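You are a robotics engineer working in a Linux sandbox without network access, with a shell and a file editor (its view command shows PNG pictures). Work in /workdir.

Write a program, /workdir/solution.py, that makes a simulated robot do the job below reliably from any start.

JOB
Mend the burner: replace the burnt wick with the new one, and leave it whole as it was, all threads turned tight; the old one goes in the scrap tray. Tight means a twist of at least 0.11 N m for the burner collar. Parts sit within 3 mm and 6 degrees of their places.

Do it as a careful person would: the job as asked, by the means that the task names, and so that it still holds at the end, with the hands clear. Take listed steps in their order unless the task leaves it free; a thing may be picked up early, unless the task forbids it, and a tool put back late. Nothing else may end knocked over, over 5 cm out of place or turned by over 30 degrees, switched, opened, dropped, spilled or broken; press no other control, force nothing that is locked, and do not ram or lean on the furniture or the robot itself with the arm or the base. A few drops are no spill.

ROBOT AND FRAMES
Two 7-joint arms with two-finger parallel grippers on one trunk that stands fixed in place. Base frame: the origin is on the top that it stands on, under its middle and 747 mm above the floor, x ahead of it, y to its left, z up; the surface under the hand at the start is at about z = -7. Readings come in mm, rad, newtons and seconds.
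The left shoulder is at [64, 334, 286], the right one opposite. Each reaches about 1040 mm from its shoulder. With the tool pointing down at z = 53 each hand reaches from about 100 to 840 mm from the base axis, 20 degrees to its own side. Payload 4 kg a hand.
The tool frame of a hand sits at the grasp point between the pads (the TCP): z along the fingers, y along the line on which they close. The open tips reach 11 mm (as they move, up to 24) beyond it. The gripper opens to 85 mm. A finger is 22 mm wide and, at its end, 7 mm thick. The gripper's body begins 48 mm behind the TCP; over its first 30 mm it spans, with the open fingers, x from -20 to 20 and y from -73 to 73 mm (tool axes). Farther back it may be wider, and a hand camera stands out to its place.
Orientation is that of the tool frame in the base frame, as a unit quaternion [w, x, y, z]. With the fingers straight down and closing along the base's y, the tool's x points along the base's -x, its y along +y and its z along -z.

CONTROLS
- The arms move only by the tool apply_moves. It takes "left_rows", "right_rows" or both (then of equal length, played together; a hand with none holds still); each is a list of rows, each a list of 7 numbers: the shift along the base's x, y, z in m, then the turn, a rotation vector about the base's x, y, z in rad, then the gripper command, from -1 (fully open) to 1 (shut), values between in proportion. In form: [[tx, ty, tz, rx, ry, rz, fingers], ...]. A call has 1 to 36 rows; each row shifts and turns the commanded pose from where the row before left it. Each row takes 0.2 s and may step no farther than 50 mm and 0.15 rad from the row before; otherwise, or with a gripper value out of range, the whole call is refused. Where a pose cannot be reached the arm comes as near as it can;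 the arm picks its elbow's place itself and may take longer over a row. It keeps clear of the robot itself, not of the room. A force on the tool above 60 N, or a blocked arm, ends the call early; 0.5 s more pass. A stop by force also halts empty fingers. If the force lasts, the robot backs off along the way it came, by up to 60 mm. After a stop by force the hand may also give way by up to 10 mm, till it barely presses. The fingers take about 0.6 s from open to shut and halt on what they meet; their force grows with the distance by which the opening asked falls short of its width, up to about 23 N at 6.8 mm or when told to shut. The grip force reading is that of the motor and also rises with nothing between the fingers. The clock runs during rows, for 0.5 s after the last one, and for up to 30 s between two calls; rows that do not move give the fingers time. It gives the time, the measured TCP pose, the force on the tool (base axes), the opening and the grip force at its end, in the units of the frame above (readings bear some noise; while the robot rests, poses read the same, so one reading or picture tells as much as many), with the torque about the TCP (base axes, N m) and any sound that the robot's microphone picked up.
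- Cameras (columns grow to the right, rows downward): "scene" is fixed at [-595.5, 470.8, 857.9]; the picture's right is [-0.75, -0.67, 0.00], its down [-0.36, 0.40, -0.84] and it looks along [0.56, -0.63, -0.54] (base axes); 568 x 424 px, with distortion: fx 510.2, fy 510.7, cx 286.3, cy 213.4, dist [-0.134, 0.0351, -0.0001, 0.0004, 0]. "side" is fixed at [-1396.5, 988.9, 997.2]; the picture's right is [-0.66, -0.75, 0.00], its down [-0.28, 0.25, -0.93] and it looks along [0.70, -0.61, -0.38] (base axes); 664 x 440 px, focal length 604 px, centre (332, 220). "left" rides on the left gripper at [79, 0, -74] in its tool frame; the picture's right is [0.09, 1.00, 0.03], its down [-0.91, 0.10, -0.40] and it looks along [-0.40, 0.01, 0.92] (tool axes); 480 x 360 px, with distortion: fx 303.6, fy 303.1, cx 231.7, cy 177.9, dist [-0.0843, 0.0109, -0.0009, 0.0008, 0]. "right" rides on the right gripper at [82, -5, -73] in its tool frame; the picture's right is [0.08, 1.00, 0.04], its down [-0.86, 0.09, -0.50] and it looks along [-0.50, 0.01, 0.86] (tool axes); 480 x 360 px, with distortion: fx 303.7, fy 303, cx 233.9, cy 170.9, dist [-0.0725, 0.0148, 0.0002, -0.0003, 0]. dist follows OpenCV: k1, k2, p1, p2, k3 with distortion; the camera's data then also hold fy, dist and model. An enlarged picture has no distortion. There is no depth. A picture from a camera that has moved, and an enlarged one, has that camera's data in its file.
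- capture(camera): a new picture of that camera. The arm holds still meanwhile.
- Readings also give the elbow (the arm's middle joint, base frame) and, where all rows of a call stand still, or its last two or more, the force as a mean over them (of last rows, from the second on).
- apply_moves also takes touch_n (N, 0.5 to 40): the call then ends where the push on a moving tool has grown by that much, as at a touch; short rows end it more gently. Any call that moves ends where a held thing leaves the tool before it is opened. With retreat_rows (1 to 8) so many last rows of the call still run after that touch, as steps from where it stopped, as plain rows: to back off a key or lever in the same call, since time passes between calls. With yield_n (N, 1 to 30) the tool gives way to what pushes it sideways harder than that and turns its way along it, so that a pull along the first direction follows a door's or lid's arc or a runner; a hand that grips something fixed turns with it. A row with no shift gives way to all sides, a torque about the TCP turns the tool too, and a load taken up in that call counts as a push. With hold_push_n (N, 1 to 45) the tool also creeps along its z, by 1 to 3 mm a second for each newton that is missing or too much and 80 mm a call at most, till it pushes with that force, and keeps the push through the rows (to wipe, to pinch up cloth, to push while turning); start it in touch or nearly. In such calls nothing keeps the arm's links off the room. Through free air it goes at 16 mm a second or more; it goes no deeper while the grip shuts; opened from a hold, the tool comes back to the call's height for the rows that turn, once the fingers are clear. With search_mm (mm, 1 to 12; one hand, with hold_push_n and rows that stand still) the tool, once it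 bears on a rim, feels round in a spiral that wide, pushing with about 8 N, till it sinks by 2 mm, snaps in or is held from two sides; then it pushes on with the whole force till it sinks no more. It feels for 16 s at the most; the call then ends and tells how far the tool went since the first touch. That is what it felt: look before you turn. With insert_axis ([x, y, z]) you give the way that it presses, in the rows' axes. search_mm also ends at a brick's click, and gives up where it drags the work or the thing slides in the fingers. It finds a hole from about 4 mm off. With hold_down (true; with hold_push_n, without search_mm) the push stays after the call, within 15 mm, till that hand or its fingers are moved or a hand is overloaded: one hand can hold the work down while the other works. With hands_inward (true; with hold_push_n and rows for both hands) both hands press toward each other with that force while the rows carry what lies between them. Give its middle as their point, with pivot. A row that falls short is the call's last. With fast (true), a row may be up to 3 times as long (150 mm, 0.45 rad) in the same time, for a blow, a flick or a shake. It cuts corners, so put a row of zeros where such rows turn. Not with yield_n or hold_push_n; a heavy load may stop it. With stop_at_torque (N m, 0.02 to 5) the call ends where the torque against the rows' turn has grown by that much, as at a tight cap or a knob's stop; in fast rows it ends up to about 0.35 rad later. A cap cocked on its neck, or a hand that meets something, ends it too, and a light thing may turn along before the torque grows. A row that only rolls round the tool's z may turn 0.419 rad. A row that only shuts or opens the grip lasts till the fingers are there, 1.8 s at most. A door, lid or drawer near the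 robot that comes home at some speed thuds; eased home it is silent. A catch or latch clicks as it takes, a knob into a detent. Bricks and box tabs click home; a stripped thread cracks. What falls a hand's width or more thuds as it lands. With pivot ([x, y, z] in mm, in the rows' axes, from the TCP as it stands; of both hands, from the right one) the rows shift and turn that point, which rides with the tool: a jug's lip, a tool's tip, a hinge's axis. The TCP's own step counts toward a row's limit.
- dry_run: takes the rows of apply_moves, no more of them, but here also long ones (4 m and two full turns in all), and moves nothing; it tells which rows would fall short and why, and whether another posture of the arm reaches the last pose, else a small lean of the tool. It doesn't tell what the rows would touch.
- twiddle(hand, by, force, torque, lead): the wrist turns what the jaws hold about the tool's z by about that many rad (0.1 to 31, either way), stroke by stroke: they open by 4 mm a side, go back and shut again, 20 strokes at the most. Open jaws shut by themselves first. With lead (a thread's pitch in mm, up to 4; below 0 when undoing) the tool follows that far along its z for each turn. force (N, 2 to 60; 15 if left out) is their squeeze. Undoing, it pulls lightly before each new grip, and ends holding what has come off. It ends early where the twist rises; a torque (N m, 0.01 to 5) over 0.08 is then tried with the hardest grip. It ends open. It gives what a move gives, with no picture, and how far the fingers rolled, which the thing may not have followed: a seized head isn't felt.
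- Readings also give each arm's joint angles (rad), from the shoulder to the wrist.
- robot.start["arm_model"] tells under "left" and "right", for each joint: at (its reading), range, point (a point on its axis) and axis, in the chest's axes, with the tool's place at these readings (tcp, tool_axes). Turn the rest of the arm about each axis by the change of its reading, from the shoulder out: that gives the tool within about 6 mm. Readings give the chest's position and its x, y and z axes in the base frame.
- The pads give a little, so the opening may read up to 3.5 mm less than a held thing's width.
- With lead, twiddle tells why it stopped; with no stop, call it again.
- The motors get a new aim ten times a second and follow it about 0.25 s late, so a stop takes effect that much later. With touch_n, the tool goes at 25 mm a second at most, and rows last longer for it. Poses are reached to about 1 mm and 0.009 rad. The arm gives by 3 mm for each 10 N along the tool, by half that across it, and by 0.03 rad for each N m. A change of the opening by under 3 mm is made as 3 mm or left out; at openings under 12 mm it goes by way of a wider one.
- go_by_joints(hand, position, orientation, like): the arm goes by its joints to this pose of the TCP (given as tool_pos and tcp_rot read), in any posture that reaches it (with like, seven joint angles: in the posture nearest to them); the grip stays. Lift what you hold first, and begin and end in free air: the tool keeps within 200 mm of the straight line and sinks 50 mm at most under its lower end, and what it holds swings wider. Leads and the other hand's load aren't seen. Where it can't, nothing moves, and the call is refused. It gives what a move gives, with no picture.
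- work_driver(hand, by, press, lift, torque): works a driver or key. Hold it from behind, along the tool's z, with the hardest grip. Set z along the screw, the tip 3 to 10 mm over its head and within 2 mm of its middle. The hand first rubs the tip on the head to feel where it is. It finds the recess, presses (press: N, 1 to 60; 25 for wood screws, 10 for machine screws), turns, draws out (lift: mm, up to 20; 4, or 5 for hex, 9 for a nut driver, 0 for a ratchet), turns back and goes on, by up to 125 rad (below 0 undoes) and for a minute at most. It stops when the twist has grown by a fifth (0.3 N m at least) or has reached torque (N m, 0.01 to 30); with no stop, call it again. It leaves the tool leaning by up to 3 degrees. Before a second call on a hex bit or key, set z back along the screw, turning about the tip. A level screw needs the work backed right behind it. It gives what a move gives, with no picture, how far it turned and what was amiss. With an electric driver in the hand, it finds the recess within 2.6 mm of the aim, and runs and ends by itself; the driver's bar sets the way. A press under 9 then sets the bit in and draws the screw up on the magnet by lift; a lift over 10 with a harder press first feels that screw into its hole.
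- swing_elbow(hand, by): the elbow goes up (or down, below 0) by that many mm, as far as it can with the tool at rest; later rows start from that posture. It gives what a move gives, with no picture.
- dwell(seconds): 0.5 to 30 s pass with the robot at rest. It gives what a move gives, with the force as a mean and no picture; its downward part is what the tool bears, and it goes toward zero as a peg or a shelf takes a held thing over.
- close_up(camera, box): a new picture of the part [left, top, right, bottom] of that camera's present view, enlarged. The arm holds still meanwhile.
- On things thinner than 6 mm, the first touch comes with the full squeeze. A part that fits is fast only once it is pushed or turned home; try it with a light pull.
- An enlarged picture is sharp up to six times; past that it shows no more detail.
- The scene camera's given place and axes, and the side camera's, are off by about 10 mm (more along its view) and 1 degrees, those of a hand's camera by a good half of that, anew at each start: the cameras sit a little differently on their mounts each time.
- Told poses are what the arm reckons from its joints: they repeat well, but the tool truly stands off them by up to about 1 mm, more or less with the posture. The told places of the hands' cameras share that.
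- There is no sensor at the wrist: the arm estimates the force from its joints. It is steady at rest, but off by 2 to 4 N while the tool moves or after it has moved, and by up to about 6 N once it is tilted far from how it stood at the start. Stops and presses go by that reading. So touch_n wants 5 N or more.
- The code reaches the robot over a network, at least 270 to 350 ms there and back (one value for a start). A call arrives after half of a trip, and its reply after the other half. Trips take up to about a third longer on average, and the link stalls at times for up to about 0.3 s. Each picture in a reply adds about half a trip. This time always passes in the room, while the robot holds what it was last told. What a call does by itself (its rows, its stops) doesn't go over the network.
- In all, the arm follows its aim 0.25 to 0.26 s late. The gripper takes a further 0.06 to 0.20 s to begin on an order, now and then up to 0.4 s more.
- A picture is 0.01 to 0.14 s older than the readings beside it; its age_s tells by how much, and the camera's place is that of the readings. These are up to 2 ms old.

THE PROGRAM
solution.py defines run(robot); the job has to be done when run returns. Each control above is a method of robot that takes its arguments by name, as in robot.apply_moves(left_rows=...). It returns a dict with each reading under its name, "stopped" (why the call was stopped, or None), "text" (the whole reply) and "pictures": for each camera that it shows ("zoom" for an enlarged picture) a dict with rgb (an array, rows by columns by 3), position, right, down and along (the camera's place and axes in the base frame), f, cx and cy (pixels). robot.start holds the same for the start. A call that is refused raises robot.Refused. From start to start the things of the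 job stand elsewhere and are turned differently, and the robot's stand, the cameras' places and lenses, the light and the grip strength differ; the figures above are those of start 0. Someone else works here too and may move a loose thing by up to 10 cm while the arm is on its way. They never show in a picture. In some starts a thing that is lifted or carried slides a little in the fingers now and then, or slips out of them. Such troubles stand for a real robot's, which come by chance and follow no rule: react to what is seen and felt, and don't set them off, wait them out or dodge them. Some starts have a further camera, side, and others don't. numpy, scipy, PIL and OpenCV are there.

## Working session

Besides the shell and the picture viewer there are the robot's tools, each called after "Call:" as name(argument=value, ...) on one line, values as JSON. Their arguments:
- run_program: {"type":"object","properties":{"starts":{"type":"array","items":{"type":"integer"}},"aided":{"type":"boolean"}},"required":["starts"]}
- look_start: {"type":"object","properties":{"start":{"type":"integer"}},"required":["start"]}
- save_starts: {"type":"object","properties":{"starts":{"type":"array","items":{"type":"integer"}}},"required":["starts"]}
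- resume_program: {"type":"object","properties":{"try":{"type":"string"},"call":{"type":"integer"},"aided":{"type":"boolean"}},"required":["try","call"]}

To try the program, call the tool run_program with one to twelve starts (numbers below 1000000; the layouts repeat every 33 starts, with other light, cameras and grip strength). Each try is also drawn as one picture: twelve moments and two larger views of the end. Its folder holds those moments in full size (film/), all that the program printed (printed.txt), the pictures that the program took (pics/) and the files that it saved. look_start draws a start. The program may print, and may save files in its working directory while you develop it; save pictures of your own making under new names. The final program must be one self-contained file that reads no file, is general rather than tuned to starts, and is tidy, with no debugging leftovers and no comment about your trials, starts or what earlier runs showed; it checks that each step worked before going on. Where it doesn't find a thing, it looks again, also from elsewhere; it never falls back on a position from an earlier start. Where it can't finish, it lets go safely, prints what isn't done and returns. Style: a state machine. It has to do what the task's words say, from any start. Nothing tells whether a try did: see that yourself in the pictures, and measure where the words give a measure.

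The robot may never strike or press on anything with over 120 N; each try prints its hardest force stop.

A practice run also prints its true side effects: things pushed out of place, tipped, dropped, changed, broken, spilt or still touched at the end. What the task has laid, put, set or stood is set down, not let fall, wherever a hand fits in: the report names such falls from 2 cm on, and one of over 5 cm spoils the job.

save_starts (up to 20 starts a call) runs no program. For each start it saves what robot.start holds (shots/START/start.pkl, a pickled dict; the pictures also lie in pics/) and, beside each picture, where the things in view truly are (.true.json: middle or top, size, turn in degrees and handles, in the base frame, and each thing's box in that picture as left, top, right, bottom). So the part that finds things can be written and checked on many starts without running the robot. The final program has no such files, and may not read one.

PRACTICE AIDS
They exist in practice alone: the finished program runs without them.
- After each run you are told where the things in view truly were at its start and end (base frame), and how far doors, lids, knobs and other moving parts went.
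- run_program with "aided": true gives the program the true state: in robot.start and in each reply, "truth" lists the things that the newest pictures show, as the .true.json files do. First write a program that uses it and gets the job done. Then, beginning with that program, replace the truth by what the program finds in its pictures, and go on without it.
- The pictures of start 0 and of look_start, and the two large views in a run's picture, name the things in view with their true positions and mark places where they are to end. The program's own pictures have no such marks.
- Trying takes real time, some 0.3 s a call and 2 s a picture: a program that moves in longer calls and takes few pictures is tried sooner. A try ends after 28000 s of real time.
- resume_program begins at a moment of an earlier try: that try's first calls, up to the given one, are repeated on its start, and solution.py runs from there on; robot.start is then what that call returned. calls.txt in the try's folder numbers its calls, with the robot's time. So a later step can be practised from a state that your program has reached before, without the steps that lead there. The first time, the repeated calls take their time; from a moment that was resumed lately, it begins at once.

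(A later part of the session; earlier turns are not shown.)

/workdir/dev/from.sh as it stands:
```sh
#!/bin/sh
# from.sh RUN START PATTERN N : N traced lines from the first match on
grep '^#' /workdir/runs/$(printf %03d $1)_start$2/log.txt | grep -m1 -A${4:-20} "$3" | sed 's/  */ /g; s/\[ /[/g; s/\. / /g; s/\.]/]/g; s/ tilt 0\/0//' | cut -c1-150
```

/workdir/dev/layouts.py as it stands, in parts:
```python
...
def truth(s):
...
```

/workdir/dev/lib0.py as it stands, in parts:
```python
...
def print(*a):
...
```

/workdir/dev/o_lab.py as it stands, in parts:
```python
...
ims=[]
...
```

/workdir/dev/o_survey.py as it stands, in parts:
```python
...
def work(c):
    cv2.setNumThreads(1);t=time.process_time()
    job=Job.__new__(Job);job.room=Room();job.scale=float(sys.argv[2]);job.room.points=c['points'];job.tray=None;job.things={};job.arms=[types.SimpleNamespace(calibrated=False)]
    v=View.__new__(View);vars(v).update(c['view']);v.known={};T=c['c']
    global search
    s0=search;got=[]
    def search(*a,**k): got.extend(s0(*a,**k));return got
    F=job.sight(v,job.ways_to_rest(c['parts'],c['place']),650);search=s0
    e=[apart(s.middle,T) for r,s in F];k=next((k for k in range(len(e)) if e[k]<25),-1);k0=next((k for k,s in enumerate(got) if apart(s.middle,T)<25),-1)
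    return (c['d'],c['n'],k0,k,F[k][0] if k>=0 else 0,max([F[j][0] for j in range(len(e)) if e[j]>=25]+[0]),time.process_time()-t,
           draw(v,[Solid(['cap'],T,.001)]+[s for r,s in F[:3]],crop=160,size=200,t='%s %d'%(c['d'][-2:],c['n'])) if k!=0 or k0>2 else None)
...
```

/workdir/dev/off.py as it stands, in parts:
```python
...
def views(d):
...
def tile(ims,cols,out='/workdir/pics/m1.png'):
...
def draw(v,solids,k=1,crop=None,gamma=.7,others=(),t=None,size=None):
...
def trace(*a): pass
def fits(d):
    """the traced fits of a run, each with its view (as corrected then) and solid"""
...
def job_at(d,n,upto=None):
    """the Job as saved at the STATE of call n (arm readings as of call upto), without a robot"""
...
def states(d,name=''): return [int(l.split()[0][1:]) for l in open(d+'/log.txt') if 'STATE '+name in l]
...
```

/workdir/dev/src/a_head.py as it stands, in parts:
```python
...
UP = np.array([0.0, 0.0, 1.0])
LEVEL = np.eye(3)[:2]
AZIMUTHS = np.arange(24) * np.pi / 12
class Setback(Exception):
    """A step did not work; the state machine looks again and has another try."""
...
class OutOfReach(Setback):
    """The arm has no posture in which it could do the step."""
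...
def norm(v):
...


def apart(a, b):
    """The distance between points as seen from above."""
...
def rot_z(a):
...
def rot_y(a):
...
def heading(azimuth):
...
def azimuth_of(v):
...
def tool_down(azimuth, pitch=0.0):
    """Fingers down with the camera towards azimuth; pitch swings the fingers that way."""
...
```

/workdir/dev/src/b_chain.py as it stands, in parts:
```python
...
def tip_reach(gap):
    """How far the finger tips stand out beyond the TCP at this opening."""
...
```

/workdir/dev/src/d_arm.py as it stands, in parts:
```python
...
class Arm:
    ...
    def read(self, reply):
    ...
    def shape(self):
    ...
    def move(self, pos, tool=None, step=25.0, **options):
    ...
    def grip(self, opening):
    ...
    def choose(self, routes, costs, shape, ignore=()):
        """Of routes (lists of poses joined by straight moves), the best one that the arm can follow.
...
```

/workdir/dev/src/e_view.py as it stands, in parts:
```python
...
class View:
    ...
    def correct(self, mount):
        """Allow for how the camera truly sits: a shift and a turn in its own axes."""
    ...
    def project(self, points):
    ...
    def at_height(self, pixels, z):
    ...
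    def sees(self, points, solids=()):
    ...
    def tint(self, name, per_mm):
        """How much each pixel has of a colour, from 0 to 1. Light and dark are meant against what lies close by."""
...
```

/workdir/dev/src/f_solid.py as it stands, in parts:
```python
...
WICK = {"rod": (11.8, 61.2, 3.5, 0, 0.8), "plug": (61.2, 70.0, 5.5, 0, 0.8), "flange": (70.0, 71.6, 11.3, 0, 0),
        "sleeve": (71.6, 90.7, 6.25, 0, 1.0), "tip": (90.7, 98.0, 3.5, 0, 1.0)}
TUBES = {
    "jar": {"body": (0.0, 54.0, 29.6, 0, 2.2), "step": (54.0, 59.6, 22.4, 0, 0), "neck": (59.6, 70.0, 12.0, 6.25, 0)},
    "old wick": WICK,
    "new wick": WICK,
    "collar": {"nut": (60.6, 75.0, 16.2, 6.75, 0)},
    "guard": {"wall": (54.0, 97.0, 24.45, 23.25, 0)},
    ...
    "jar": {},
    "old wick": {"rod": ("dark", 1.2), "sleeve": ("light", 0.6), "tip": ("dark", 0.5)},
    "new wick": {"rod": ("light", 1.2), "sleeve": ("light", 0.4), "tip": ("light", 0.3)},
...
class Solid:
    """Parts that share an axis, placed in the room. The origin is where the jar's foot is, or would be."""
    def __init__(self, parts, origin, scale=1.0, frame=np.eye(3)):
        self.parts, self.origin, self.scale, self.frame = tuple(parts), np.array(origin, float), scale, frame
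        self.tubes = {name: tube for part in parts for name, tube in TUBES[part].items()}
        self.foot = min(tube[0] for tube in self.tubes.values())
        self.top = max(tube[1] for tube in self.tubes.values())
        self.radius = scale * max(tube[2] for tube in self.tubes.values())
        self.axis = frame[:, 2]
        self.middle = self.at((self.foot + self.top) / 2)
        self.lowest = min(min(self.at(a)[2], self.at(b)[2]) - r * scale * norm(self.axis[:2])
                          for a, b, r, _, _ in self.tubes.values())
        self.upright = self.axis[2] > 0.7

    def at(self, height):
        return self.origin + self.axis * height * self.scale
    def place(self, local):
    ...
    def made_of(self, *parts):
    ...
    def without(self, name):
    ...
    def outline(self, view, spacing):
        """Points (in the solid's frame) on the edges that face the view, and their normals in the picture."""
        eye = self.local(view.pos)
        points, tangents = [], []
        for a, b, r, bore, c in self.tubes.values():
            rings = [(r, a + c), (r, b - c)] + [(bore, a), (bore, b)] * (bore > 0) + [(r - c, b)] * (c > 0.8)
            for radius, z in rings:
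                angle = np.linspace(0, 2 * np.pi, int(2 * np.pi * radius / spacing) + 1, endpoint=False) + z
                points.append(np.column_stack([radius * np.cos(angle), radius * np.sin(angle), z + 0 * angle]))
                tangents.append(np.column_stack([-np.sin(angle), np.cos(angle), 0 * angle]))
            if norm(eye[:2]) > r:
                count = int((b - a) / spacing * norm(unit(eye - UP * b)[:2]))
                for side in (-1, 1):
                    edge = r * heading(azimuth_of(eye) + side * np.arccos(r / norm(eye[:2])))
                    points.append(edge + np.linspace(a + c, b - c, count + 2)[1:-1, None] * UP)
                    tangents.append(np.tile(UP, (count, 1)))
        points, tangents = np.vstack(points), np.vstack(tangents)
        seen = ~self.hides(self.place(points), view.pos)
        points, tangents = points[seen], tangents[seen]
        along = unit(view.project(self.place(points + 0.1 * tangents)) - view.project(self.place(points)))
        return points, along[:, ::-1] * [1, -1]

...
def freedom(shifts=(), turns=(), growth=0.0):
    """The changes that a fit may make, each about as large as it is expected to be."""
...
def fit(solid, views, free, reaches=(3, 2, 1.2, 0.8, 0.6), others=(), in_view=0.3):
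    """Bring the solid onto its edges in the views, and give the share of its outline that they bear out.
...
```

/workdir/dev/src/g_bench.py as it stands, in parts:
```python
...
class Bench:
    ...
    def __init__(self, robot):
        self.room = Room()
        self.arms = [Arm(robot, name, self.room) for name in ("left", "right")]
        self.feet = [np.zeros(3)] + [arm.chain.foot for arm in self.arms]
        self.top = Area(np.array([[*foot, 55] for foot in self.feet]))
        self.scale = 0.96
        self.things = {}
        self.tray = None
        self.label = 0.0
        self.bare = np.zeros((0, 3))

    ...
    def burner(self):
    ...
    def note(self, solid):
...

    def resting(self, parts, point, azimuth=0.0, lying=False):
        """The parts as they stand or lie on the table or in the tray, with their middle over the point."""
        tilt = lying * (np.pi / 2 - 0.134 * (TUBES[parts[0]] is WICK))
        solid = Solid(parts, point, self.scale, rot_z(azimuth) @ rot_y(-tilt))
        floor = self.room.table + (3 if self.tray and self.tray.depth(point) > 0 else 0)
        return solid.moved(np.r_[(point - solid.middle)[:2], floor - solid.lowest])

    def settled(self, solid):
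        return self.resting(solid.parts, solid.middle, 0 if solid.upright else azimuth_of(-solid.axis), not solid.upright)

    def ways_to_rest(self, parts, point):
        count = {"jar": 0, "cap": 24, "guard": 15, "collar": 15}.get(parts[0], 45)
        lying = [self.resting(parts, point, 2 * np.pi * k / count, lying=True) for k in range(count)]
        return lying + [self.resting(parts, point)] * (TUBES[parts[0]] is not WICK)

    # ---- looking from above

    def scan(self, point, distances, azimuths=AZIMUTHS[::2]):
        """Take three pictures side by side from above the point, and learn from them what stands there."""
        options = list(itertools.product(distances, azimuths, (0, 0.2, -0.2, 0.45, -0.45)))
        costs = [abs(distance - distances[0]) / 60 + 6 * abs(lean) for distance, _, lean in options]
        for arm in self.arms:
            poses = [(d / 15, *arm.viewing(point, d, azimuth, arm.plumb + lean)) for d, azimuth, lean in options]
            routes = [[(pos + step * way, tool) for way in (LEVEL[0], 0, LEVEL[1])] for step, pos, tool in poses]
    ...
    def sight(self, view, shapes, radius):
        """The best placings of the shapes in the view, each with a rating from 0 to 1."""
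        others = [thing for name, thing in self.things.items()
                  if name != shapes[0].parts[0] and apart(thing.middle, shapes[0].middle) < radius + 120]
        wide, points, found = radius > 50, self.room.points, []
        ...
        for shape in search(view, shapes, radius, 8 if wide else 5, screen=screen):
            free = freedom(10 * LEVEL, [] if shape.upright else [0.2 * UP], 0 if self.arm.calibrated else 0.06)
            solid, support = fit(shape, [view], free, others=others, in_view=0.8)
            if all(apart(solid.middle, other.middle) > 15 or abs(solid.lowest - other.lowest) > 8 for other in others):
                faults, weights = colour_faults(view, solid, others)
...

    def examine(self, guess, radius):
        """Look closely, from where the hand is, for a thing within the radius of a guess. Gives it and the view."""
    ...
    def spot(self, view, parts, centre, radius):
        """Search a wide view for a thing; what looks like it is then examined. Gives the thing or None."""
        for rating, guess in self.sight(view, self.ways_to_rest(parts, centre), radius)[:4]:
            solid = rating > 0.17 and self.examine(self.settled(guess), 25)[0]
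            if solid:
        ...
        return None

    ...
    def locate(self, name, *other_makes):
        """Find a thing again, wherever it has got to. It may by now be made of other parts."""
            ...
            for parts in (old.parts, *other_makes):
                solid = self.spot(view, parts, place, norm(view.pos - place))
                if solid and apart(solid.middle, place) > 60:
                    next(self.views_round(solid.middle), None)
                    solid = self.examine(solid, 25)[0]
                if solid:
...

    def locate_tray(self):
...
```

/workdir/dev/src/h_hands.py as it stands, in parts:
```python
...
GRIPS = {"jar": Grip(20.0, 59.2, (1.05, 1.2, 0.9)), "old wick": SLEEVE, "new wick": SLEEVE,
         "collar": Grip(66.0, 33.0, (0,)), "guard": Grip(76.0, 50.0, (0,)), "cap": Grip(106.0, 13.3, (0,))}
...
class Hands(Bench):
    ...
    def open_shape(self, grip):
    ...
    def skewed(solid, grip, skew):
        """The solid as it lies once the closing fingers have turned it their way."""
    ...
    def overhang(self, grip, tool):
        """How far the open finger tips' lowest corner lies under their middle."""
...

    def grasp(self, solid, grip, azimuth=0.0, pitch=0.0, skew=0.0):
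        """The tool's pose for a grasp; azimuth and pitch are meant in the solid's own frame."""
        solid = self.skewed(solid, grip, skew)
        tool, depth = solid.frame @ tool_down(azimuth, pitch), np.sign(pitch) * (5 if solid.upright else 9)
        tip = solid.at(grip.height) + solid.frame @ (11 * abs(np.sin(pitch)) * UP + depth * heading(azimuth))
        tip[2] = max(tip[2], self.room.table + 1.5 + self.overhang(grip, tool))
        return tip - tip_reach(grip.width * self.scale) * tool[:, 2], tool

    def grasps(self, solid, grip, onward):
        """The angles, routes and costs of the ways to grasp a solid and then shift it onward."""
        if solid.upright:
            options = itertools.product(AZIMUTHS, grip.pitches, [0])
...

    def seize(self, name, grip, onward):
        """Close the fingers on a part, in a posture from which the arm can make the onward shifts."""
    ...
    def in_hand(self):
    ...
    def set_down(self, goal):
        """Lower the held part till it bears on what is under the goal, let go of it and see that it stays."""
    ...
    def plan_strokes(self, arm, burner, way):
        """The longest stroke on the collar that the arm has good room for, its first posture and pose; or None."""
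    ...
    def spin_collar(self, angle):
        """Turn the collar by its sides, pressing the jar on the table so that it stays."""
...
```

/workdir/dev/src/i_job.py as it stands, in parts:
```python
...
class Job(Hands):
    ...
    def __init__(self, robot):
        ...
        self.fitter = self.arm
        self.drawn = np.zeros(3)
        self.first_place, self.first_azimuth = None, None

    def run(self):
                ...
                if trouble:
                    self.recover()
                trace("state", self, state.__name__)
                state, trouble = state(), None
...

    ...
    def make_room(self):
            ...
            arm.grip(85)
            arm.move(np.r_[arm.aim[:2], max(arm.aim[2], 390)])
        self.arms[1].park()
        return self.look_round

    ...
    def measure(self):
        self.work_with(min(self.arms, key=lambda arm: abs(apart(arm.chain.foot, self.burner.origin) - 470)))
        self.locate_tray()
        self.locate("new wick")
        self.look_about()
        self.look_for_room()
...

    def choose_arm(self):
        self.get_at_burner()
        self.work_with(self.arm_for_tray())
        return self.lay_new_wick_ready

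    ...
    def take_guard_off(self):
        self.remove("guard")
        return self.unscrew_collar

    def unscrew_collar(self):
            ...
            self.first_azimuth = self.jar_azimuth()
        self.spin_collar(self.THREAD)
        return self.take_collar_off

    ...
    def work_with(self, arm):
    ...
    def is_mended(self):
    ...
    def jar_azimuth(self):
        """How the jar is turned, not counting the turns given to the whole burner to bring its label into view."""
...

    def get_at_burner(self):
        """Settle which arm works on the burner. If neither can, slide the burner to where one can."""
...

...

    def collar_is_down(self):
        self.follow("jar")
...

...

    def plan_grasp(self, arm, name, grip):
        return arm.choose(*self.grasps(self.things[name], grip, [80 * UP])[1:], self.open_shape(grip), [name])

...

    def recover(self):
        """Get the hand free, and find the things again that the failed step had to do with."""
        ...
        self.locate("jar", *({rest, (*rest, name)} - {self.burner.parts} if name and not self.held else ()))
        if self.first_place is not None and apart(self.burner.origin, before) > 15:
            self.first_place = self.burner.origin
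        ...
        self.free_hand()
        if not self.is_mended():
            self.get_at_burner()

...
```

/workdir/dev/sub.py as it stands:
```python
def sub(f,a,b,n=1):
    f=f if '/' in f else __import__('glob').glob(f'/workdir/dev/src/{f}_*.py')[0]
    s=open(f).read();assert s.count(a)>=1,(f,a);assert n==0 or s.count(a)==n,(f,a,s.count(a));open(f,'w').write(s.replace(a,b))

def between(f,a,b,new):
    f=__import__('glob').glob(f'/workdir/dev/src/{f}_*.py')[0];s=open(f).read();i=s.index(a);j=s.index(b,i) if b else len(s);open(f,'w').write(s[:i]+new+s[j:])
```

```bash
tail -n 24 /tmp/bash_jobs.1000/bbd47248d2e7/stdout | cut -c1-260; tail -n 2 /workdir/dev/bench.txt
```

```text
runs/037_start48 [  91. -218.   -7.]
  0 0s
  25 l0:6.3/1.0 l15:5.2/1.0 l90:2.7/3.6 l105:3.4/2.4 l120:4.0/2.4 l135:5.2/1.6 9s
  40 l0:4.6/2.4 l15:2.9/3.6 l90:1.7/3.6 l105:1.9/3.6 l120:2.3/3.6 l135:2.8/3.6 l150:4.6/2.4 17s
  60 l0:2.4/3.6 l15:1.9/3.6 l90:1.7/3.6 l105:1.6/4.7 l120:1.6/3.6 l135:1.8/3.6 l150:2.7/2.4 l165:5.5/1.0 27s
  85 l0:1.8/2.4 l15:1.6/3.6 l90:1.1/4.7 l105:1.1/4.7 l120:1.3/4.7 l135:1.7/4.7 l150:2.2/2.4 l165:2.7/2.4 46s
runs/035_start0 [  45. -189.   -6.]
  0 l0:2.4/3.6 3s
  25 l75:1.6/3.6 l90:1.7/3.6 l105:1.7/3.6 l120:1.6/3.6 l135:1.6/3.6 l150:1.9/3.6 l165:2.1/2.4 l180:2.0/3.6 l195:3.0/2.4 l210:4.1/2.4 l225:6.0/1.0 l330:5.6/1.0 l345:3.8/2.4 29s
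  40 l75:1.6/4.7 l90:1.4/4.7 l105:1.5/4.7 l120:1.6/4.7 l135:1.6/3.6 l150:1.6/3.6 l165:1.7/3.6 l180:2.0/3.6 l195:2.8/2.4 l210:4.7/1.6 l345:4.4/2.4 41s
  60 l75:1.1/4.7 l90:1.3/3.6 l105:1.2/4.7 l120:1.3/4.7 l135:1.3/4.7 l150:1.4/4.7 l165:1.9/4.7 l180:2.0/2.4 l195:2.5/2.4 l210:5.8/1.0 l345:4.5/2.4 45s
  85 l75:1.5/4.7 l90:2.8/3.6 l105:3.0/1.6 l120:2.6/2.4 l135:1.4/3.6 l150:1.2/4.7 l165:1.2/4.7 l180:1.7/3.6 l195:2.1/2.4 l210:4.5/2.4 l345:3.6/2.4 36s
runs/035_start1 [  34. -145.   -9.]
  0 l0:1.1/4.7 9s
  25 l0:1.2/4.7 l15:1.0/4.7 l30:1.0/4.7 l45:1.0/4.7 l60:1.2/3.6 l225:1.7/3.6 l240:1.6/3.6 l255:1.6/3.6 l270:2.0/3.6 l285:1.7/3.6 l300:1.6/3.6 l315:1.6/3.6 l330:1.8/3.6 l345:1.4/4.7 106s
  40 l0:1.2/4.7 l15:1.0/4.7 l30:1.0/4.7 l45:1.0/4.7 l60:1.4/4.7 l225:1.9/3.6 l240:1.8/3.6 l255:2.1/2.4 l270:2.4/2.4 l285:2.0/3.6 l300:2.1/3.6 l315:1.6/3.6 l330:1.8/3.6 l345:1.7/4.7 83s
  60 l0:1.1/4.7 l15:1.0/4.7 l30:1.0/4.7 l45:1.5/4.7 l60:3.2/1.6 l225:1.8/3.6 l240:2.6/2.4 l255:4.5/2.4 l270:6.2/1.0 l285:6.0/1.0 l300:4.3/2.4 l315:2.5/3.6 l330:1.6/3.6 l345:1.5/4.7 55s
  85 l0:1.0/4.7 l15:1.0/4.7 l30:1.0/4.7 l45:2.6/3.6 l60:5.5/1.0 l225:2.0/2.4 l240:5.3/2.4 l315:5.5/1.0 l330:1.7/3.6 l345:1.4/4.7 32s
runs/035_start8 [  66. -106.   -5.]
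  0 l0:1.5/4.7 2s
  25 l0:1.1/4.7 l15:1.3/4.7 l30:1.8/3.6 l45:2.5/3.6 l60:3.2/1.6 l180:2.5/3.6 l195:1.6/3.6 l210:1.2/4.7 l225:1.3/3.6 l240:1.1/4.7 l255:1.2/4.7 l270:1.1/4.7 l285:1.1/4.7 l300:1.1/4.7 l315:1.2/4.7 l330:1.1/4.7 l345:1.1/4.7 36s
  40 l0:1.2/4.7 l15:1.2/4.7 l30:1.9/3.6 l45:2.8/1.6 l60:4.2/1.0 l180:2.8/1.6 l195:1.7/3.6 l210:1.2/4.7 l225:1.2/4.7 l240:1.2/4.7 l255:1.3/4.7 l270:1.4/4.7 l285:1.3/4.7 l300:1.2/4.7 l315:1.1/4.7 l330:1.2/4.7 l345:1.2/4.7 38s
  60 l0:1.1/4.7 l15:1.1/4.7 l30:1.8/3.6 l45:2.8/1.6 l60:4.5/1.0 l180:3.3/1.6 l195:1.5/3.6 l210:1.1/4.7 l225:1.3/4.7 l240:1.8/3.6 l255:2.0/3.6 l270:1.9/3.6 l285:1.7/3.6 l300:1.6/4.7 l315:1.2/4.7 l330:1.2/4.7 l345:1.1/4.7 34s
  85 l0:1.1/4.7 l15:1.1/4.7 l30:1.2/4.7 l45:2.7/1.6 r45:3.6/4.7 l60:5.3/1.0 r60:6.1/1.0 l180:3.9/1.6 l195:1.3/3.6 l210:1.2/4.7 l225:1.8/3.6 l240:2.0/3.6 l255:2.3/3.6 l270:3.3/2.4 l285:2.6/2.4 l300:1.8/4.7 l315:1.7/3.6 l330:1.1/4.7 l345:1.1/4.7 34s
111 Counter({0: 99, -1: 6, 1: 4, 2: 2}) true [0.06 0.1  0.26] false [0.07 0.12 0.16]
t9#83 k-1 0.00/0.05 e119 d580; 15#94 k-1 0.00/0.08 e98 d577; 15#429 k1 0.06/0.07 e6 d474; 15#439 k1 0.09/0.12 e7 d391; 15#467 k1 0.08/0.12 e7 d314; 15#494 k2 0.06/0.10 e7 d464; 15#519 k2 0.07/0.08 e8 d405; 15#660 k1 0.09/0.09 e7 d496; 26#113 k-1 0.00/0.08 e24 d602; 31#97 k-1 0.00/0.09 e157 d635; t6#88 k-1 0.00/0.07 e27 d328; t6#111 k-1 0.00/0.16 e13 d655;
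```

```bash
cd /workdir/dev && python - <<'EOF'
from sub import *
sub('g','rating > 0.17 and','rating > 0.04 and')
sub('g','''                solid = self.spot(view, parts, place, norm(view.pos - place))
''','''                solid = self.spot(view, parts, place, norm(view.pos - place))
                if not solid and parts == old.parts and apart(old.middle, place) < 1:
                    solid = self.examine(self.settled(old), 10)[0]
''')
between('h','    def grasp(self','    def grasps(','''    def grasp(self, solid, grip, azimuth=0.0, pitch=0.0, skew=0.0):
        """The tool's pose for a grasp; azimuth and pitch are meant in the solid's own frame."""
        solid = self.skewed(solid, grip, skew)
        tool, depth = solid.frame @ tool_down(azimuth, pitch), 5 if solid.upright else 9
        sine, cosine = abs(np.sin(pitch)), np.cos(pitch)
        higher = 11 * sine if cosine > 0 else (11 - depth * cosine) / sine
        tip = solid.at(grip.height) + solid.frame @ (higher * UP + np.sign(pitch) * depth * heading(azimuth))
        tip[2] = max(tip[2], self.room.table + 1.5 + self.overhang(grip, tool))
        return tip - tip_reach(grip.width * self.scale) * tool[:, 2], tool

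''')
sub('i','''            arm.move(np.r_[arm.aim[:2], max(arm.aim[2], 390)])
''','''            with contextlib.suppress(OutOfReach):
                arm.move(np.r_[arm.aim[:2], max(arm.aim[2], 390)])
''')
sub('i','''        self.drawn = np.zeros(3)
        self.first_place, self.first_azimuth = None, None
''','''        self.place, self.drawn = np.zeros(3), np.zeros(3)
        self.first_azimuth = None
''')
sub('i','''        self.locate_tray()
        self.locate("new wick")
''','''        self.place = self.burner.origin
        self.locate_tray()
        self.locate("new wick")
''')
between('i','        return self.unscrew_collar','        self.spin_collar(self.THREAD)\n        return self.take_collar_off','''        return self.see_how_jar_stands

    def see_how_jar_stands(self):
        self.work_with(self.fitter)
        self.first_azimuth = self.jar_azimuth()
        return self.unscrew_collar

    def unscrew_collar(self):
        self.work_with(self.fitter)
''')
sub('i','if self.first_place is not None and apart(','if apart(')
sub('i','self.first_place','self.place',0)
between('i','    def get_at_burner(','    def collar_is_down','''    def get_at_burner(self, limit=5.5):
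        """Settle which arm works on the burner. If it costs both more than the limit, slide it to a roomier place."""
        plans = [(plan[0], arm) for arm in self.arms if (plan := self.plan_strokes(arm, self.burner, 1))]
        trace("arms", [(round(cost, 1), arm.name) for cost, arm in plans])
        cost, self.fitter = min(plans + [(np.inf, self.fitter)], key=lambda plan: plan[0] - 1.5 * plan[1].calibrated)
        if cost < limit:
            return
        for _, self.fitter, shift in sorted(self.roomier_places(cost - 1), key=lambda entry: entry[0]):
            with contextlib.suppress(OutOfReach):
                self.slide_burner(shift)
                return
        if not plans:
            raise OutOfReach("neither arm can get at the burner")
        self.get_at_burner(np.inf)

    def roomier_places(self, limit):
        """Costs, arms and shifts of the burner, the shorter shifts first, till one gives ample room."""
        for distance, azimuth, arm in itertools.product((25, 40, 60, 85, 115), AZIMUTHS, self.arms):
            shift, beyond = distance * heading(azimuth), self.burner.origin + max(distance, 85) * heading(azimuth)
            if 280 < apart(self.burner.origin + shift, arm.chain.foot) < 690 and (apart(self.bare, beyond) < 6).any():
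                plan = self.plan_strokes(arm, self.burner.moved(shift), 1)
                if plan and plan[0] < limit and self.plan_grasp(arm, "jar", GRIPS["jar"], [4 * UP, shift + 4 * UP]):
                    yield plan[0] + distance / 40, arm, shift
                    if plan[0] < 1.7 + distance / 40:
                        return

    def slide_burner(self, shift):
        self.work_with(self.fitter)
        self.seize("jar", GRIPS["jar"], [4 * UP, shift + 4 * UP])
        goal = self.in_hand().moved(shift)
        self.arm.shift(4 * UP, step=2)
        start = self.arm.aim
        try:
            if self.arm.shift(shift, step=3, touch_n=8):
                raise Setback("the burner met something")
        finally:
            moved = (self.arm.aim - start) * [1, 1, 0]
            self.place, self.drawn = self.place + moved, self.drawn + moved
        self.set_down(goal)

''')
between('i','        if cost < limit:\n            return\n        for _, self.fitter','    def roomier_places','''        if cost > limit and (places := list(self.roomier_places(cost - 1))):
            _, self.fitter, shift = min(places, key=lambda place: place[0])
            self.slide_burner(shift)
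        elif not plans:
            raise OutOfReach("neither arm can get at the burner")

''')
sub('i','''    def plan_grasp(self, arm, name, grip):
        return arm.choose(*self.grasps(self.things[name], grip, [80 * UP])[1:], self.open_shape(grip), [name])''','''    def plan_grasp(self, arm, name, grip, onward=(80 * UP,)):
        return arm.choose(*self.grasps(self.things[name], grip, onward)[1:], self.open_shape(grip), [name])''')
sub('i','''                    self.recover()
''','''                    self.recover(cramped=isinstance(trouble, OutOfReach) and visits[state] > 2)
''')
sub('i','def recover(self):','def recover(self, cramped):')
sub('i','''        if not self.is_mended():
            self.get_at_burner()''','''        if not self.is_mended():
            self.get_at_burner(2.8 if cramped else 5.5)''')
sub('i','def get_at_burner(self, limit=5.5):','def get_at_burner(self, limit):')
sub('i','''        self.get_at_burner()
''','''        self.get_at_burner(5.5)
''')
EOF
cd ..; OMP_NUM_THREADS=1 timeout 560 python dev/o_wide.py old | head -1
```

```text
67 Counter({0: 55, -1: 9, 1: 2, 3: 1}) true [0.06 0.1  0.17] false [0.07 0.11 0.15]
```

View /workdir/pics/m1.png

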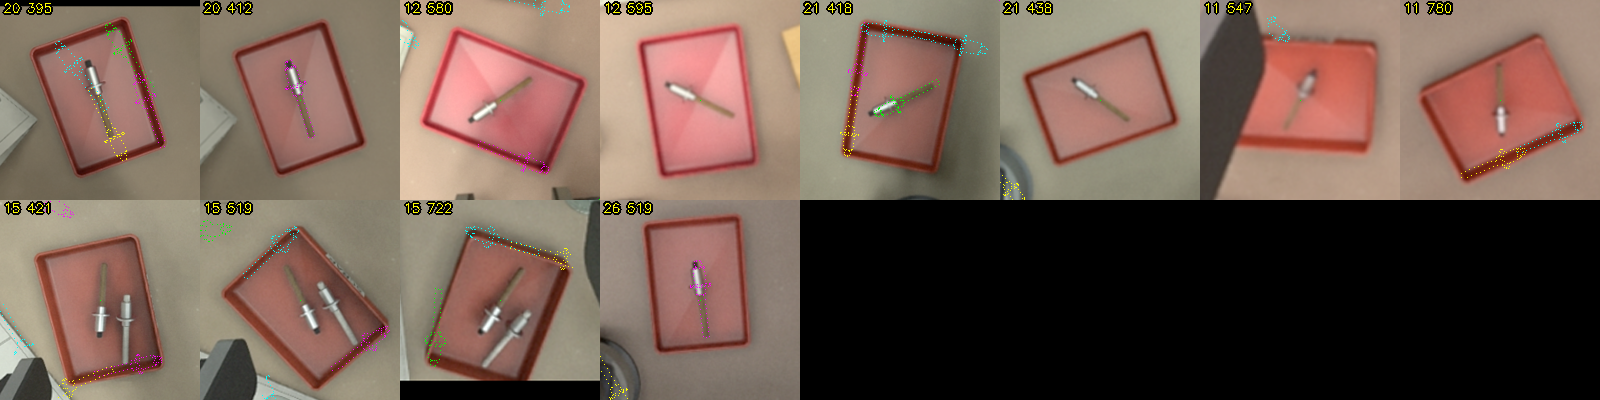

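```bash
cd /workdir/dev && python - <<'EOF'
from sub import *
sub('f','{"rod": ("dark", 1.2), "sleeve": ("light", 0.6), "tip": ("dark", 0.5)}','{"rod": ("dark", 0.8), "sleeve": ("light", 1.2), "tip": ("dark", 0.7)}')
EOF
cd ..; OMP_NUM_THREADS=1 timeout 560 python dev/o_wide.py old
```

```text
67 Counter({0: 63, -1: 2, 2: 1, 1: 1}) true [0.06 0.09 0.15] false [0.05 0.08 0.12]
12#580 k-1 0.00/0.04 e131 d330; 12#595 k-1 0.00/0.06 e178 d481; 11#780 k2 0.06/0.07 e3 d550; 15#722 k1 0.07/0.07 e4 d556;
```

```bash
cd /workdir && for s in 20 25; do grep -n "DROP\|SETBACK" runs/036_start$s/log.txt | cut -c1-130; done; dev/from.sh 36 20 "DROP old" 24 | cut -c1-120;  dev/from.sh 36 25 "DROP old" 24 | cut -c1-120
```

```text
52:#217  DROP guard [ 11.9  31.6 133.8]
53:#219  SETBACK take_guard_off dev drop
93:#383  DROP old wick [ -0.1 284.9  56.7]
94:#385  SETBACK scrap_old_wick dev drop
143:#633  SETBACK scrap_old_wick the old wick is nowhere to be seen
169:#858  SETBACK scrap_old_wick the old wick is nowhere to be seen
189:#1078  SETBACK scrap_old_wick the old wick is nowhere to be seen
215:#1304  SETBACK scrap_old_wick the old wick is nowhere to be seen
238:#1528  SETBACK scrap_old_wick the old wick is nowhere to be seen
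269:#1764  SETBACK scrap_old_wick the old wick is nowhere to be seen
73:#253  DROP collar [ 13.3  22.9 121.4]
74:#255  SETBACK take_collar_off dev drop
86:#308  DROP old wick [-25.9  19.9 125. ]
87:#310  SETBACK scrap_old_wick dev drop
106:#527  SETBACK scrap_old_wick the old wick is nowhere to be seen
126:#751  SETBACK scrap_old_wick the old wick is nowhere to be seen
151:#987  SETBACK scrap_old_wick the old wick is nowhere to be seen
173:#1219  SETBACK scrap_old_wick the old wick is nowhere to be seen
191:#1464  SETBACK scrap_old_wick the old wick is nowhere to be seen
210:#1699  SETBACK scrap_old_wick the old wick is nowhere to be seen
#383 DROP old wick [-0.1 284.9 56.7]
#385 SETBACK scrap_old_wick dev drop
#397 see jar 1 [280 -196 29] 0.58 err [0.5 0.8 0.1] d58
#405 see old wick 1 [281 142 6] 0.19 err [-27.7 84.4 -9.8] tilt 112/82 d59
#406 see old wick 1 [230 16 6] 0.23 err [-78.8 -41.7 -9.8] tilt 112/82 d60
#414 see old wick 1 [86 286 3] 0.16 err [-223 228.1 -12.8] tilt 112/82 d61
#415 see old wick 1 [-5 33 3] 0.16 err [-314.3 -24.6 -12.8] tilt 112/82 d62
#416 see old wick 1 [-16 34 3] 0.21 err [-324.7 -24 -12.8] tilt 112/82 d63
#431 see old wick 1 [252 12 6] 0.18 err [-57.1 -45.9 -9.8] tilt 112/82 d64
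#432 see old wick 1 [78 284 3] 0.16 err [-230.9 226 -12.8] tilt 112/82 d65
#440 see old wick 1 [-41 27 3] 0.14 err [-349.7 -30.6 -12.8] tilt 112/82 d66
#441 see old wick 1 [-12 35 3] 0.13 err [-321.3 -22.7 -12.8] tilt 112/82 d67
#449 see old wick 1 [311 59 6] 0.42 err [1.5 1 -9.8] tilt 112/82 d68
#457 see old wick 1 [312 58 6] 0.34 err [3.3 -0.5 -9.8] tilt 112/82 d69
#465 see old wick 1 [-11 31 3] 0.14 err [-319.7 -27.2 -12.8] tilt 112/82 d70
#466 see old wick 1 [85 283 3] 0.15 err [-223.7 225.4 -12.8] tilt 112/82 d71
#467 see old wick 1 [-39 21 3] 0.17 err [-347.9 -36.8 -12.8] tilt 112/82 d72
#468 see old wick 1 [296 -0 6] 0.21 err [-12.9 -58.1 -9.8] tilt 112/82 d73
#476 see old wick 1 [-62 -29 3] 0.21 err [-370.7 -87.5 -12.8] tilt 112/82 d74
#477 see old wick 1 [74 -287 3] 0.18 err [-235.2 -345.2 -12.8] tilt 112/82 d75
#478 see old wick 1 [114 -327 3] 0.21 err [-195.4 -384.8 -12.8] tilt 112/82 d76
#488 see old wick 1 [252 422 3] 0.15 err [-56.9 364 -12.8] tilt 112/82 d77
#489 see old wick 1 [-96 344 3] 0.14 err [-405 285.8 -12.8] tilt 112/82 d78
#497 see old wick 1 [330 77 3] 0.23 err [20.8 18.7 -12.8] tilt 112/82 d79
#498 see old wick 1 [441 499 3] 0.30 err [131.6 441.2 -12.8] tilt 112/82 d80
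#308 DROP old wick [-25.9 19.9 125 ]
#310 SETBACK scrap_old_wick dev drop
#321 see jar 1 [261 -22 24] 0.48 err [1.7 -0.2 -1 ] d49
#326 on old wick 0.35 [0.4 -1.9 0.7] 23.3 err [2.1 -2.1 0.1] tilt 0/23 d50
#342 see old wick 1 [347 311 -1] 0.15 err [87.9 333.5 -45.1] tilt 0/82 d51
#371 see old wick 1 [35 -284 -1] 0.13 err [-224.2 -262.1 -45.1] tilt 0/82 d52
#379 see old wick 1 [82 284 -1] 0.21 err [-176.6 306.4 -45.1] tilt 0/82 d53
#387 see old wick 1 [210 40 2] 0.20 err [-49.2 62.5 -42.1] tilt 0/82 d54
#395 see old wick 1 [213 34 2] 0.23 err [-46 56.5 -42.1] tilt 0/82 d55
#396 see old wick 1 [-119 53 -1] 0.21 err [-377.7 75.2 -45.1] tilt 0/82 d56
#404 see old wick 1 [4 -38 -1] 0.12 err [-255 -15.5 -45.1] tilt 0/82 d57
#414 see old wick 1 [198 51 2] 0.25 err [-60.8 73.3 -42.1] tilt 0/82 d58
#423 see old wick 1 [281 93 2] 0.25 err [22.2 114.7 -42.1] tilt 0/82 d59
#424 see old wick 1 [303 -344 -1] 0.18 err [43.8 -322 -45.1] tilt 0/82 d60
#432 see old wick 1 [179 20 2] 0.17 err [-79.5 42.2 -42.1] tilt 0/82 d61
#433 see old wick 1 [251 23 2] 0.16 err [-8.3 44.9 -42.1] tilt 0/82 d62
#441 see old wick 1 [281 82 2] 0.16 err [21.9 104 -42.1] tilt 0/82 d63
#465 see old wick 1 [-124 21 -1] 0.20 err [-383 42.7 -45.1] tilt 0/82 d64
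#466 see old wick 1 [44 -288 -1] 0.19 err [-214.9 -265.7 -45.1] tilt 0/82 d65
#476 see old wick 1 [-52 2 -1] 0.19 err [-311.4 24.3 -45.1] tilt 0/82 d66
#527 SETBACK scrap_old_wick the old wick is nowhere to be seen
#536 see jar 1 [255 -17 24] 0.45 err [-3.8 4.6 -1 ] d67
#545 on old wick 0.22 [6.4 -4.7 0.4] 25.9 err [2.6 -0.1 -0.2] tilt 0/26 d68
#560 see old wick 1 [79 281 -1] 0.16 err [-180.1 303 -45.1] tilt 0/82 d69
#591 see old wick 1 [216 45 2] 0.24 err [-42.9 66.8 -42.1] tilt 0/82 d70
```

```bash
cd /workdir && cat > dev/o1.py <<'EOF'
exec(open('/workdir/dev/off.py').read())
d='runs/036_start25';F=fits(d);V=views(d);ims=[]
job=job_at(d,states(d,'scrap')[0]);M={a.name:a.mount for a in job.arms}
for pic in (49,50,67,68):
    f=F[pic];vs=[v for v in V if v.n<=f['call']][-(2 if f['kind']=='on' else 1):]
    for v in vs:
        v.correct(M[v.hand]);T=v.truth;s=Solid(('jar','old wick'),np.r_[T['burner jar']['centre'][:2],job.room.table],job.scale)
        ims.append(draw(v,[f['solid']],k=.7,t='%d %s'%(pic,f['kind'])))
    if f['kind']=='on': print(fit(s.made_of('old wick'),vs,freedom(2*np.eye(3),.04*LEVEL),(1.2,.8,.6),[s.made_of('jar')])[1],T['burnt wick'])
tile(ims,3)
EOF
python dev/o1.py
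```

```text
0.16749768633250106 {'name': 'burnt wick', 'centre': [259.0, -22.0, 44.0], 'size': [21.0, 21.0, 84.0], 'yaw': -144.0, 'tilt': 0, 'foot_top_z': [2.0, 86.0]}
0.22145056291200224 {'name': 'burnt wick', 'centre': [259.0, -22.0, 44.0], 'size': [21.0, 21.0, 84.0], 'yaw': -144.0, 'tilt': 0, 'foot_top_z': [2.0, 86.0]}
```

View /workdir/pics/m1.png

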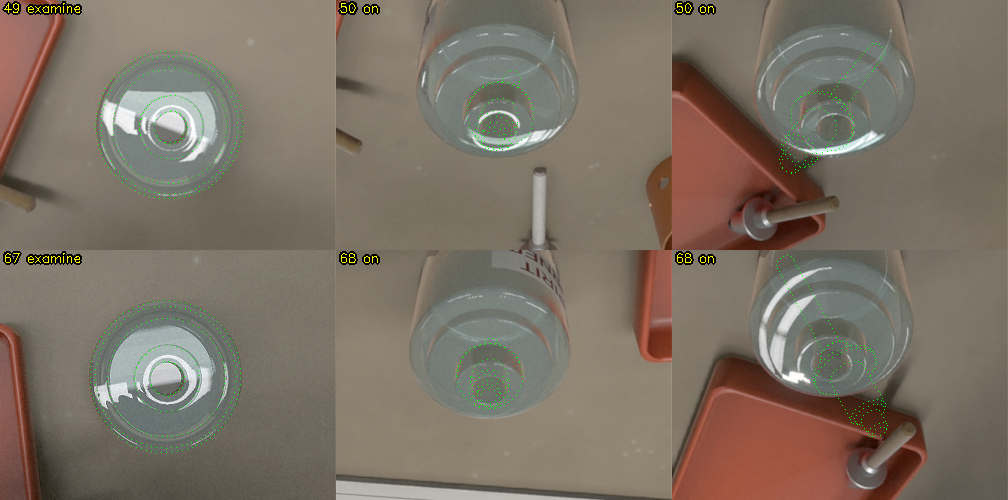

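```bash
cd /workdir && for a in "33 5 491" "37 51 173" "37 52 529" "35 27 323" "33 11 183"; do set -- $a; echo "== $a"; dev/from.sh $1 $2 "^#$3 " 9 | grep -v "see jar\|arms" | head -4 | cut -c1-110; done; dev/from.sh 37 51 "STATE take_guard" 6 | cut -c1-110; python - <<'EOF'
import pickle,glob
for d in sorted(glob.glob('runs/037_start*'))[:12:2]:
    T={}
    for c in pickle.load(open(d+'/record.pkl','rb'))[:150]:
        if isinstance(c[2],dict):
            for t in c[2].get('truth') or []: T[t['name'],'top' in t]=t
    print(T['burner jar',False]['foot_top_z'],T.get(('scrap tray',False)),T.get(('scrap tray',True),{}).get('top'))
EOF
```

```text
== 33 5 491
#491 SETBACK put_cap_on stopped in row 6 (right hand): the held thing left the tool; the commanded pose is now
#511 see cap 1 [446 -667 22] 0.78 err [-0 -1.3 1.1] d83
#518 STATE put_cap_on right t 1081.4 cpu 129
#521 see cap 1 [447 -667 22] 0.88 err [0.5 -1.1 1.1] d84
== 37 51 173
#173 SETBACK take_guard_off stopped in row 1 (left hand): the held thing left the tool; the commanded pose is 
#194 see guard 1 [260 -139 17] 0.95 err [0.2 -0.7 -0.4] d37
#202 see guard 1 [260 -139 17] 0.93 err [0.4 -0.9 -0.4] d38
#225 STATE take_guard_off left t 432.1 cpu 105
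== 37 52 529
#529 SETBACK put_collar_on stopped in row 8 (left hand): the held thing left the tool; the commanded pose is n
#549 see collar 1 [102 -189 -2] 0.85 err [0.5 0.2 -0.1] d94
#556 STATE put_collar_on left t 1173.9 cpu 323
#559 see collar 1 [102 -189 -2] 0.88 err [0.2 0.1 -0.1] d95
== 35 27 323
#323 SETBACK put_collar_on stopped in row 16 (left hand): the held thing left the tool; the commanded pose is 
#343 see collar 1 [330 -128 3] 0.85 err [0.5 0.5 1.1] d53
#367 STATE put_collar_on left t 776.0 cpu 120
#371 see collar 1 [330 -127 3] 0.87 err [0.4 0.6 1.1] d54
== 33 11 183
#183 SETBACK take_guard_off stopped in row 19 (left hand): the held thing left the tool; the commanded pose is
#203 see guard 1 [137 -185 16] 0.87 err [0.1 0.8 -0.7] d30
#218 STATE take_guard_off left t 392.8 cpu 74
#218 STATE unscrew_collar left t 392.8 cpu 74
#158 STATE take_guard_off left t 335.1 cpu 89
#162 see jar 4 [202 -236 43] 0.62 err [-0.3 -0.4 -0.7] d33
#166 grip guard 1.4
#168 lifted? 0.58 0.34
#170 held guard 0.92 [0 -0.1 0.2] 0.1 err [-0.6 0.3 0.3] d34
#172 held guard 0.18 [0.5 0.4 0 ] -1.0 err [31.5 -70.8 99.5] tilt 0/1 d35
#172 SETBACK take_guard_off the guard does not sit in the fingers as it should
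[-5.0, 61.0] {'name': 'scrap tray', 'centre': [315.0, -404.0, 6.0], 'size': [157.0, 116.0, 23.0], 'yaw': -83.0, 'tilt': 0, 'foot_top_z': [-5.0, 18.0]} [315.0, -404.0, -2.0]
[-4.0, 62.0] {'name': 'scrap tray', 'centre': [266.0, -14.0, 9.0], 'size': [140.0, 117.0, 26.0], 'yaw': -96.0, 'tilt': 0, 'foot_top_z': [-4.0, 22.0]} [266.0, -14.0, 0.0]
[-5.0, 63.0] {'name': 'scrap tray', 'centre': [170.0, -104.0, 6.0], 'size': [152.0, 112.0, 23.0], 'yaw': 4.0, 'tilt': 0, 'foot_top_z': [-5.0, 18.0]} [170.0, -104.0, -2.0]
[-3.0, 63.0] {'name': 'scrap tray', 'centre': [185.0, -119.0, 9.0], 'size': [140.0, 103.0, 25.0], 'yaw': 90.0, 'tilt': 0, 'foot_top_z': [-3.0, 22.0]} [185.0, -119.0, 1.0]
[-10.0, 58.0] {'name': 'scrap tray', 'centre': [122.0, -109.0, 3.0], 'size': [139.0, 104.0, 26.0], 'yaw': -169.0, 'tilt': 0, 'foot_top_z': [-10.0, 16.0]} [122.0, -109.0, -6.0]
[-3.0, 68.0] {'name': 'scrap tray', 'centre': [287.0, -143.0, 10.0], 'size': [146.0, 102.0, 26.0], 'yaw': -76.0, 'tilt': 0, 'foot_top_z': [-3.0, 22.0]} [287.0, -143.0, 1.0]
```

```bash
cd /workdir/dev && python - <<'EOF'
from sub import *
between('g','    def resting(','    # ---- looking from above','''    def floor(self, point):
        return self.room.table + (3.5 if self.tray and self.tray.depth(point) > 0 else 0)

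    def resting(self, parts, point, azimuth=0.0, lying=False, lean=0.0):
        """The parts as they stand, lie or lean on the table or in the tray, with their middle over the point."""
        tilt = lying * (np.pi / 2 - 0.134 * (TUBES[parts[0]] is WICK) + lean)
        solid = Solid(parts, point, self.scale, rot_z(azimuth) @ rot_y(-tilt))
        solid = solid.moved(point - solid.middle)
        return solid.moved((self.floor(solid.at(solid.foot if lean < 0 else 75)) - solid.lowest) * UP)

    def settled(self, solid):
        """The solid as it would come to rest about there. A wick that lies across the tray's rim leans on it."""
        if solid.upright:
            return self.resting(solid.parts, solid.middle)
        heights, lean = np.arange(16, 95), 0.0
        while True:
            rest = self.resting(solid.parts, solid.middle, azimuth_of(-solid.axis), True, lean)
            axis = rest.place(heights[:, None] * UP)
            over = np.flatnonzero(np.diff(self.tray.depth(axis) > 2)) if self.tray and rest.tubes == WICK else []
            if not len(over) or axis[over[0], 2] > self.tray.middle[2] + 3 or abs(lean) > 0.7:
                return rest
            lean += 0.02 if heights[over[0]] < 70 else -0.02

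    def ways_to_rest(self, parts, point):
        count = {"jar": 0, "cap": 24, "guard": 15, "collar": 15}.get(parts[0], 45)
        leans = (0, 0.55) if parts[0] in self.fallen and TUBES[parts[0]] is WICK else (0,)
        lying = [self.resting(parts, point, 2 * np.pi * k / count, True, lean) for k in range(count) for lean in leans]
        return lying + [self.resting(parts, point)] * (TUBES[parts[0]] is not WICK)

''')
sub('g','''        self.things = {}
''','''        self.things, self.fallen = {}, set()
''')
sub('g','''            free = freedom(10 * LEVEL, [] if shape.upright else [0.2 * UP], 0 if self.arm.calibrated else 0.06)
''','''            turns = [] if shape.upright else [0.2 * UP] + [0.1 * np.cross(shape.axis, UP)] * shape.leans
            free = freedom(10 * LEVEL, turns, 0 if self.arm.calibrated else 0.06)
''')
sub('f','''        self.upright = self.axis[2] > 0.7
''','''        self.upright = self.axis[2] > 0.7
        self.leans = not (self.upright or -0.02 < self.axis[2] < 0.2)
''')
EOF
cd ..; cat > dev/o1.py <<'EOF'
exec(open('/workdir/dev/off.py').read())
ims=[]
for d,n0 in(('runs/036_start20',385),('runs/036_start25',330)):
  job=job_at(d,states(d,'scrap')[0]);M={a.name:a.mount for a in job.arms};job.fallen={'old wick'};job.note(job.burner.without('old wick'))
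  V=[v for v in views(d) if n0<v.n<n0+600];t=V[-1].truth['burnt wick'];T=np.array(t['centre']);print(t)
  W=[v for v in V if not v.zoomed and v.sees(T[None])[0]][1::3][:6]
  for v in W:
    v.correct(M[v.hand]);place=v.at_height(v.centre-[0,.15*v.f],job.room.table)
    F=job.sight(v,job.ways_to_rest(['old wick'],place),norm(v.pos-place));e=[apart(s.middle,T) for r,s in F];k=int(np.argmin(e))
    s=job.settled(F[k][1]);print(v.n,'rank',k,'e %.0f r %.2f'%(e[k],F[k][0]),'tilt %.0f %.0f'%tuple(np.degrees(np.arccos([F[k][1].axis[2],s.axis[2]]))),s.middle-T)
    ims.append(draw(v,[s],crop=90,size=200))
    if e[k]<10: good=s
  for v in [v for v in V if v.zoomed and v.sees(good.place(np.array([[0,0,12.],[0,0,98]]))).all()][:5]:
    v.correct(M[v.hand]);r,s=job.sight(v,[good.moved(0, rot_z(end + turn)) for end in (0, np.pi) for turn in np.linspace(-0.2, 0.2, 5)],25)[0];print(' zoom',v.n,'%.2f'%r,s.middle-T,np.degrees(np.arccos(s.axis[2])).round())
tile(ims,6)
EOF
OMP_NUM_THREADS=1 python dev/o1.py
```

```text
{'name': 'burnt wick', 'centre': [309.0, 58.0, 16.0], 'size': [22.0, 22.0, 86.0], 'yaw': 105.0, 'tilt': 112, 'foot_top_z': [-13.0, 46.0]}
402 rank 4 e 175 r 0.01 tilt 114 82 [ -50.21 -167.5   -12.84]
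411 rank 4 e 206 r 0.04 tilt 82 82 [-152.36 -138.02  -12.84]
421 rank 2 e 83 r 0.03 tilt 115 82 [-83.21   3.42  -9.34]
428 rank 1 e 95 r 0.09 tilt 112 82 [ 82.78 -45.83 -12.84]
437 rank 2 e 215 r 0.05 tilt 82 82 [-157.9  -145.63  -12.84]
446 rank 2 e 152 r 0.03 tilt 117 82 [  58.17 -140.6   -12.84]Traceback (most recent call last):
  File "/workdir/dev/o1.py", line 13, in <module>
    for v in [v for v in V if v.zoomed and v.sees(good.place(np.array([[0,0,12.],[0,0,98]]))).all()][:5]:
                                                  ^^^^
NameError: name 'good' is not defined
```

```bash
cd /workdir; cat > dev/o2.py <<'EOF'
exec(open('/workdir/dev/off.py').read())
ims=[]
for d,n0 in(('runs/036_start20',385),('runs/036_start25',330)):
  job=job_at(d,states(d,'scrap')[0]);M={a.name:a.mount for a in job.arms}
  V=[v for v in views(d) if n0<v.n<n0+600];t=V[-1].truth['burnt wick'];T=np.array(t['centre']);print(t)
  for v in [v for v in V if not v.zoomed and v.sees(T[None])[0]][1::3][:2]:
    v.correct(M[v.hand]);c=v.project(T);pm=v.f/norm(v.pos-T);k=200/(130*pm)
    cut=lambda im:cv2.warpAffine(im,np.array([[k,0,100-k*c[0]],[0,k,100-k*c[1]]]),(200,200))
    ims+=[cut(v.rgb)]+[cut(np.uint8(255*np.dstack([v.tint(t,pm)]*3))) for t in ('light','dark','plain')]
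tile(ims,8)
EOF
python dev/o2.py
```

```text
{'name': 'burnt wick', 'centre': [309.0, 58.0, 16.0], 'size': [22.0, 22.0, 86.0], 'yaw': 105.0, 'tilt': 112, 'foot_top_z': [-13.0, 46.0]}
{'name': 'burnt wick', 'centre': [259.0, -22.0, 44.0], 'size': [21.0, 21.0, 84.0], 'yaw': -144.0, 'tilt': 0, 'foot_top_z': [2.0, 86.0]}
```

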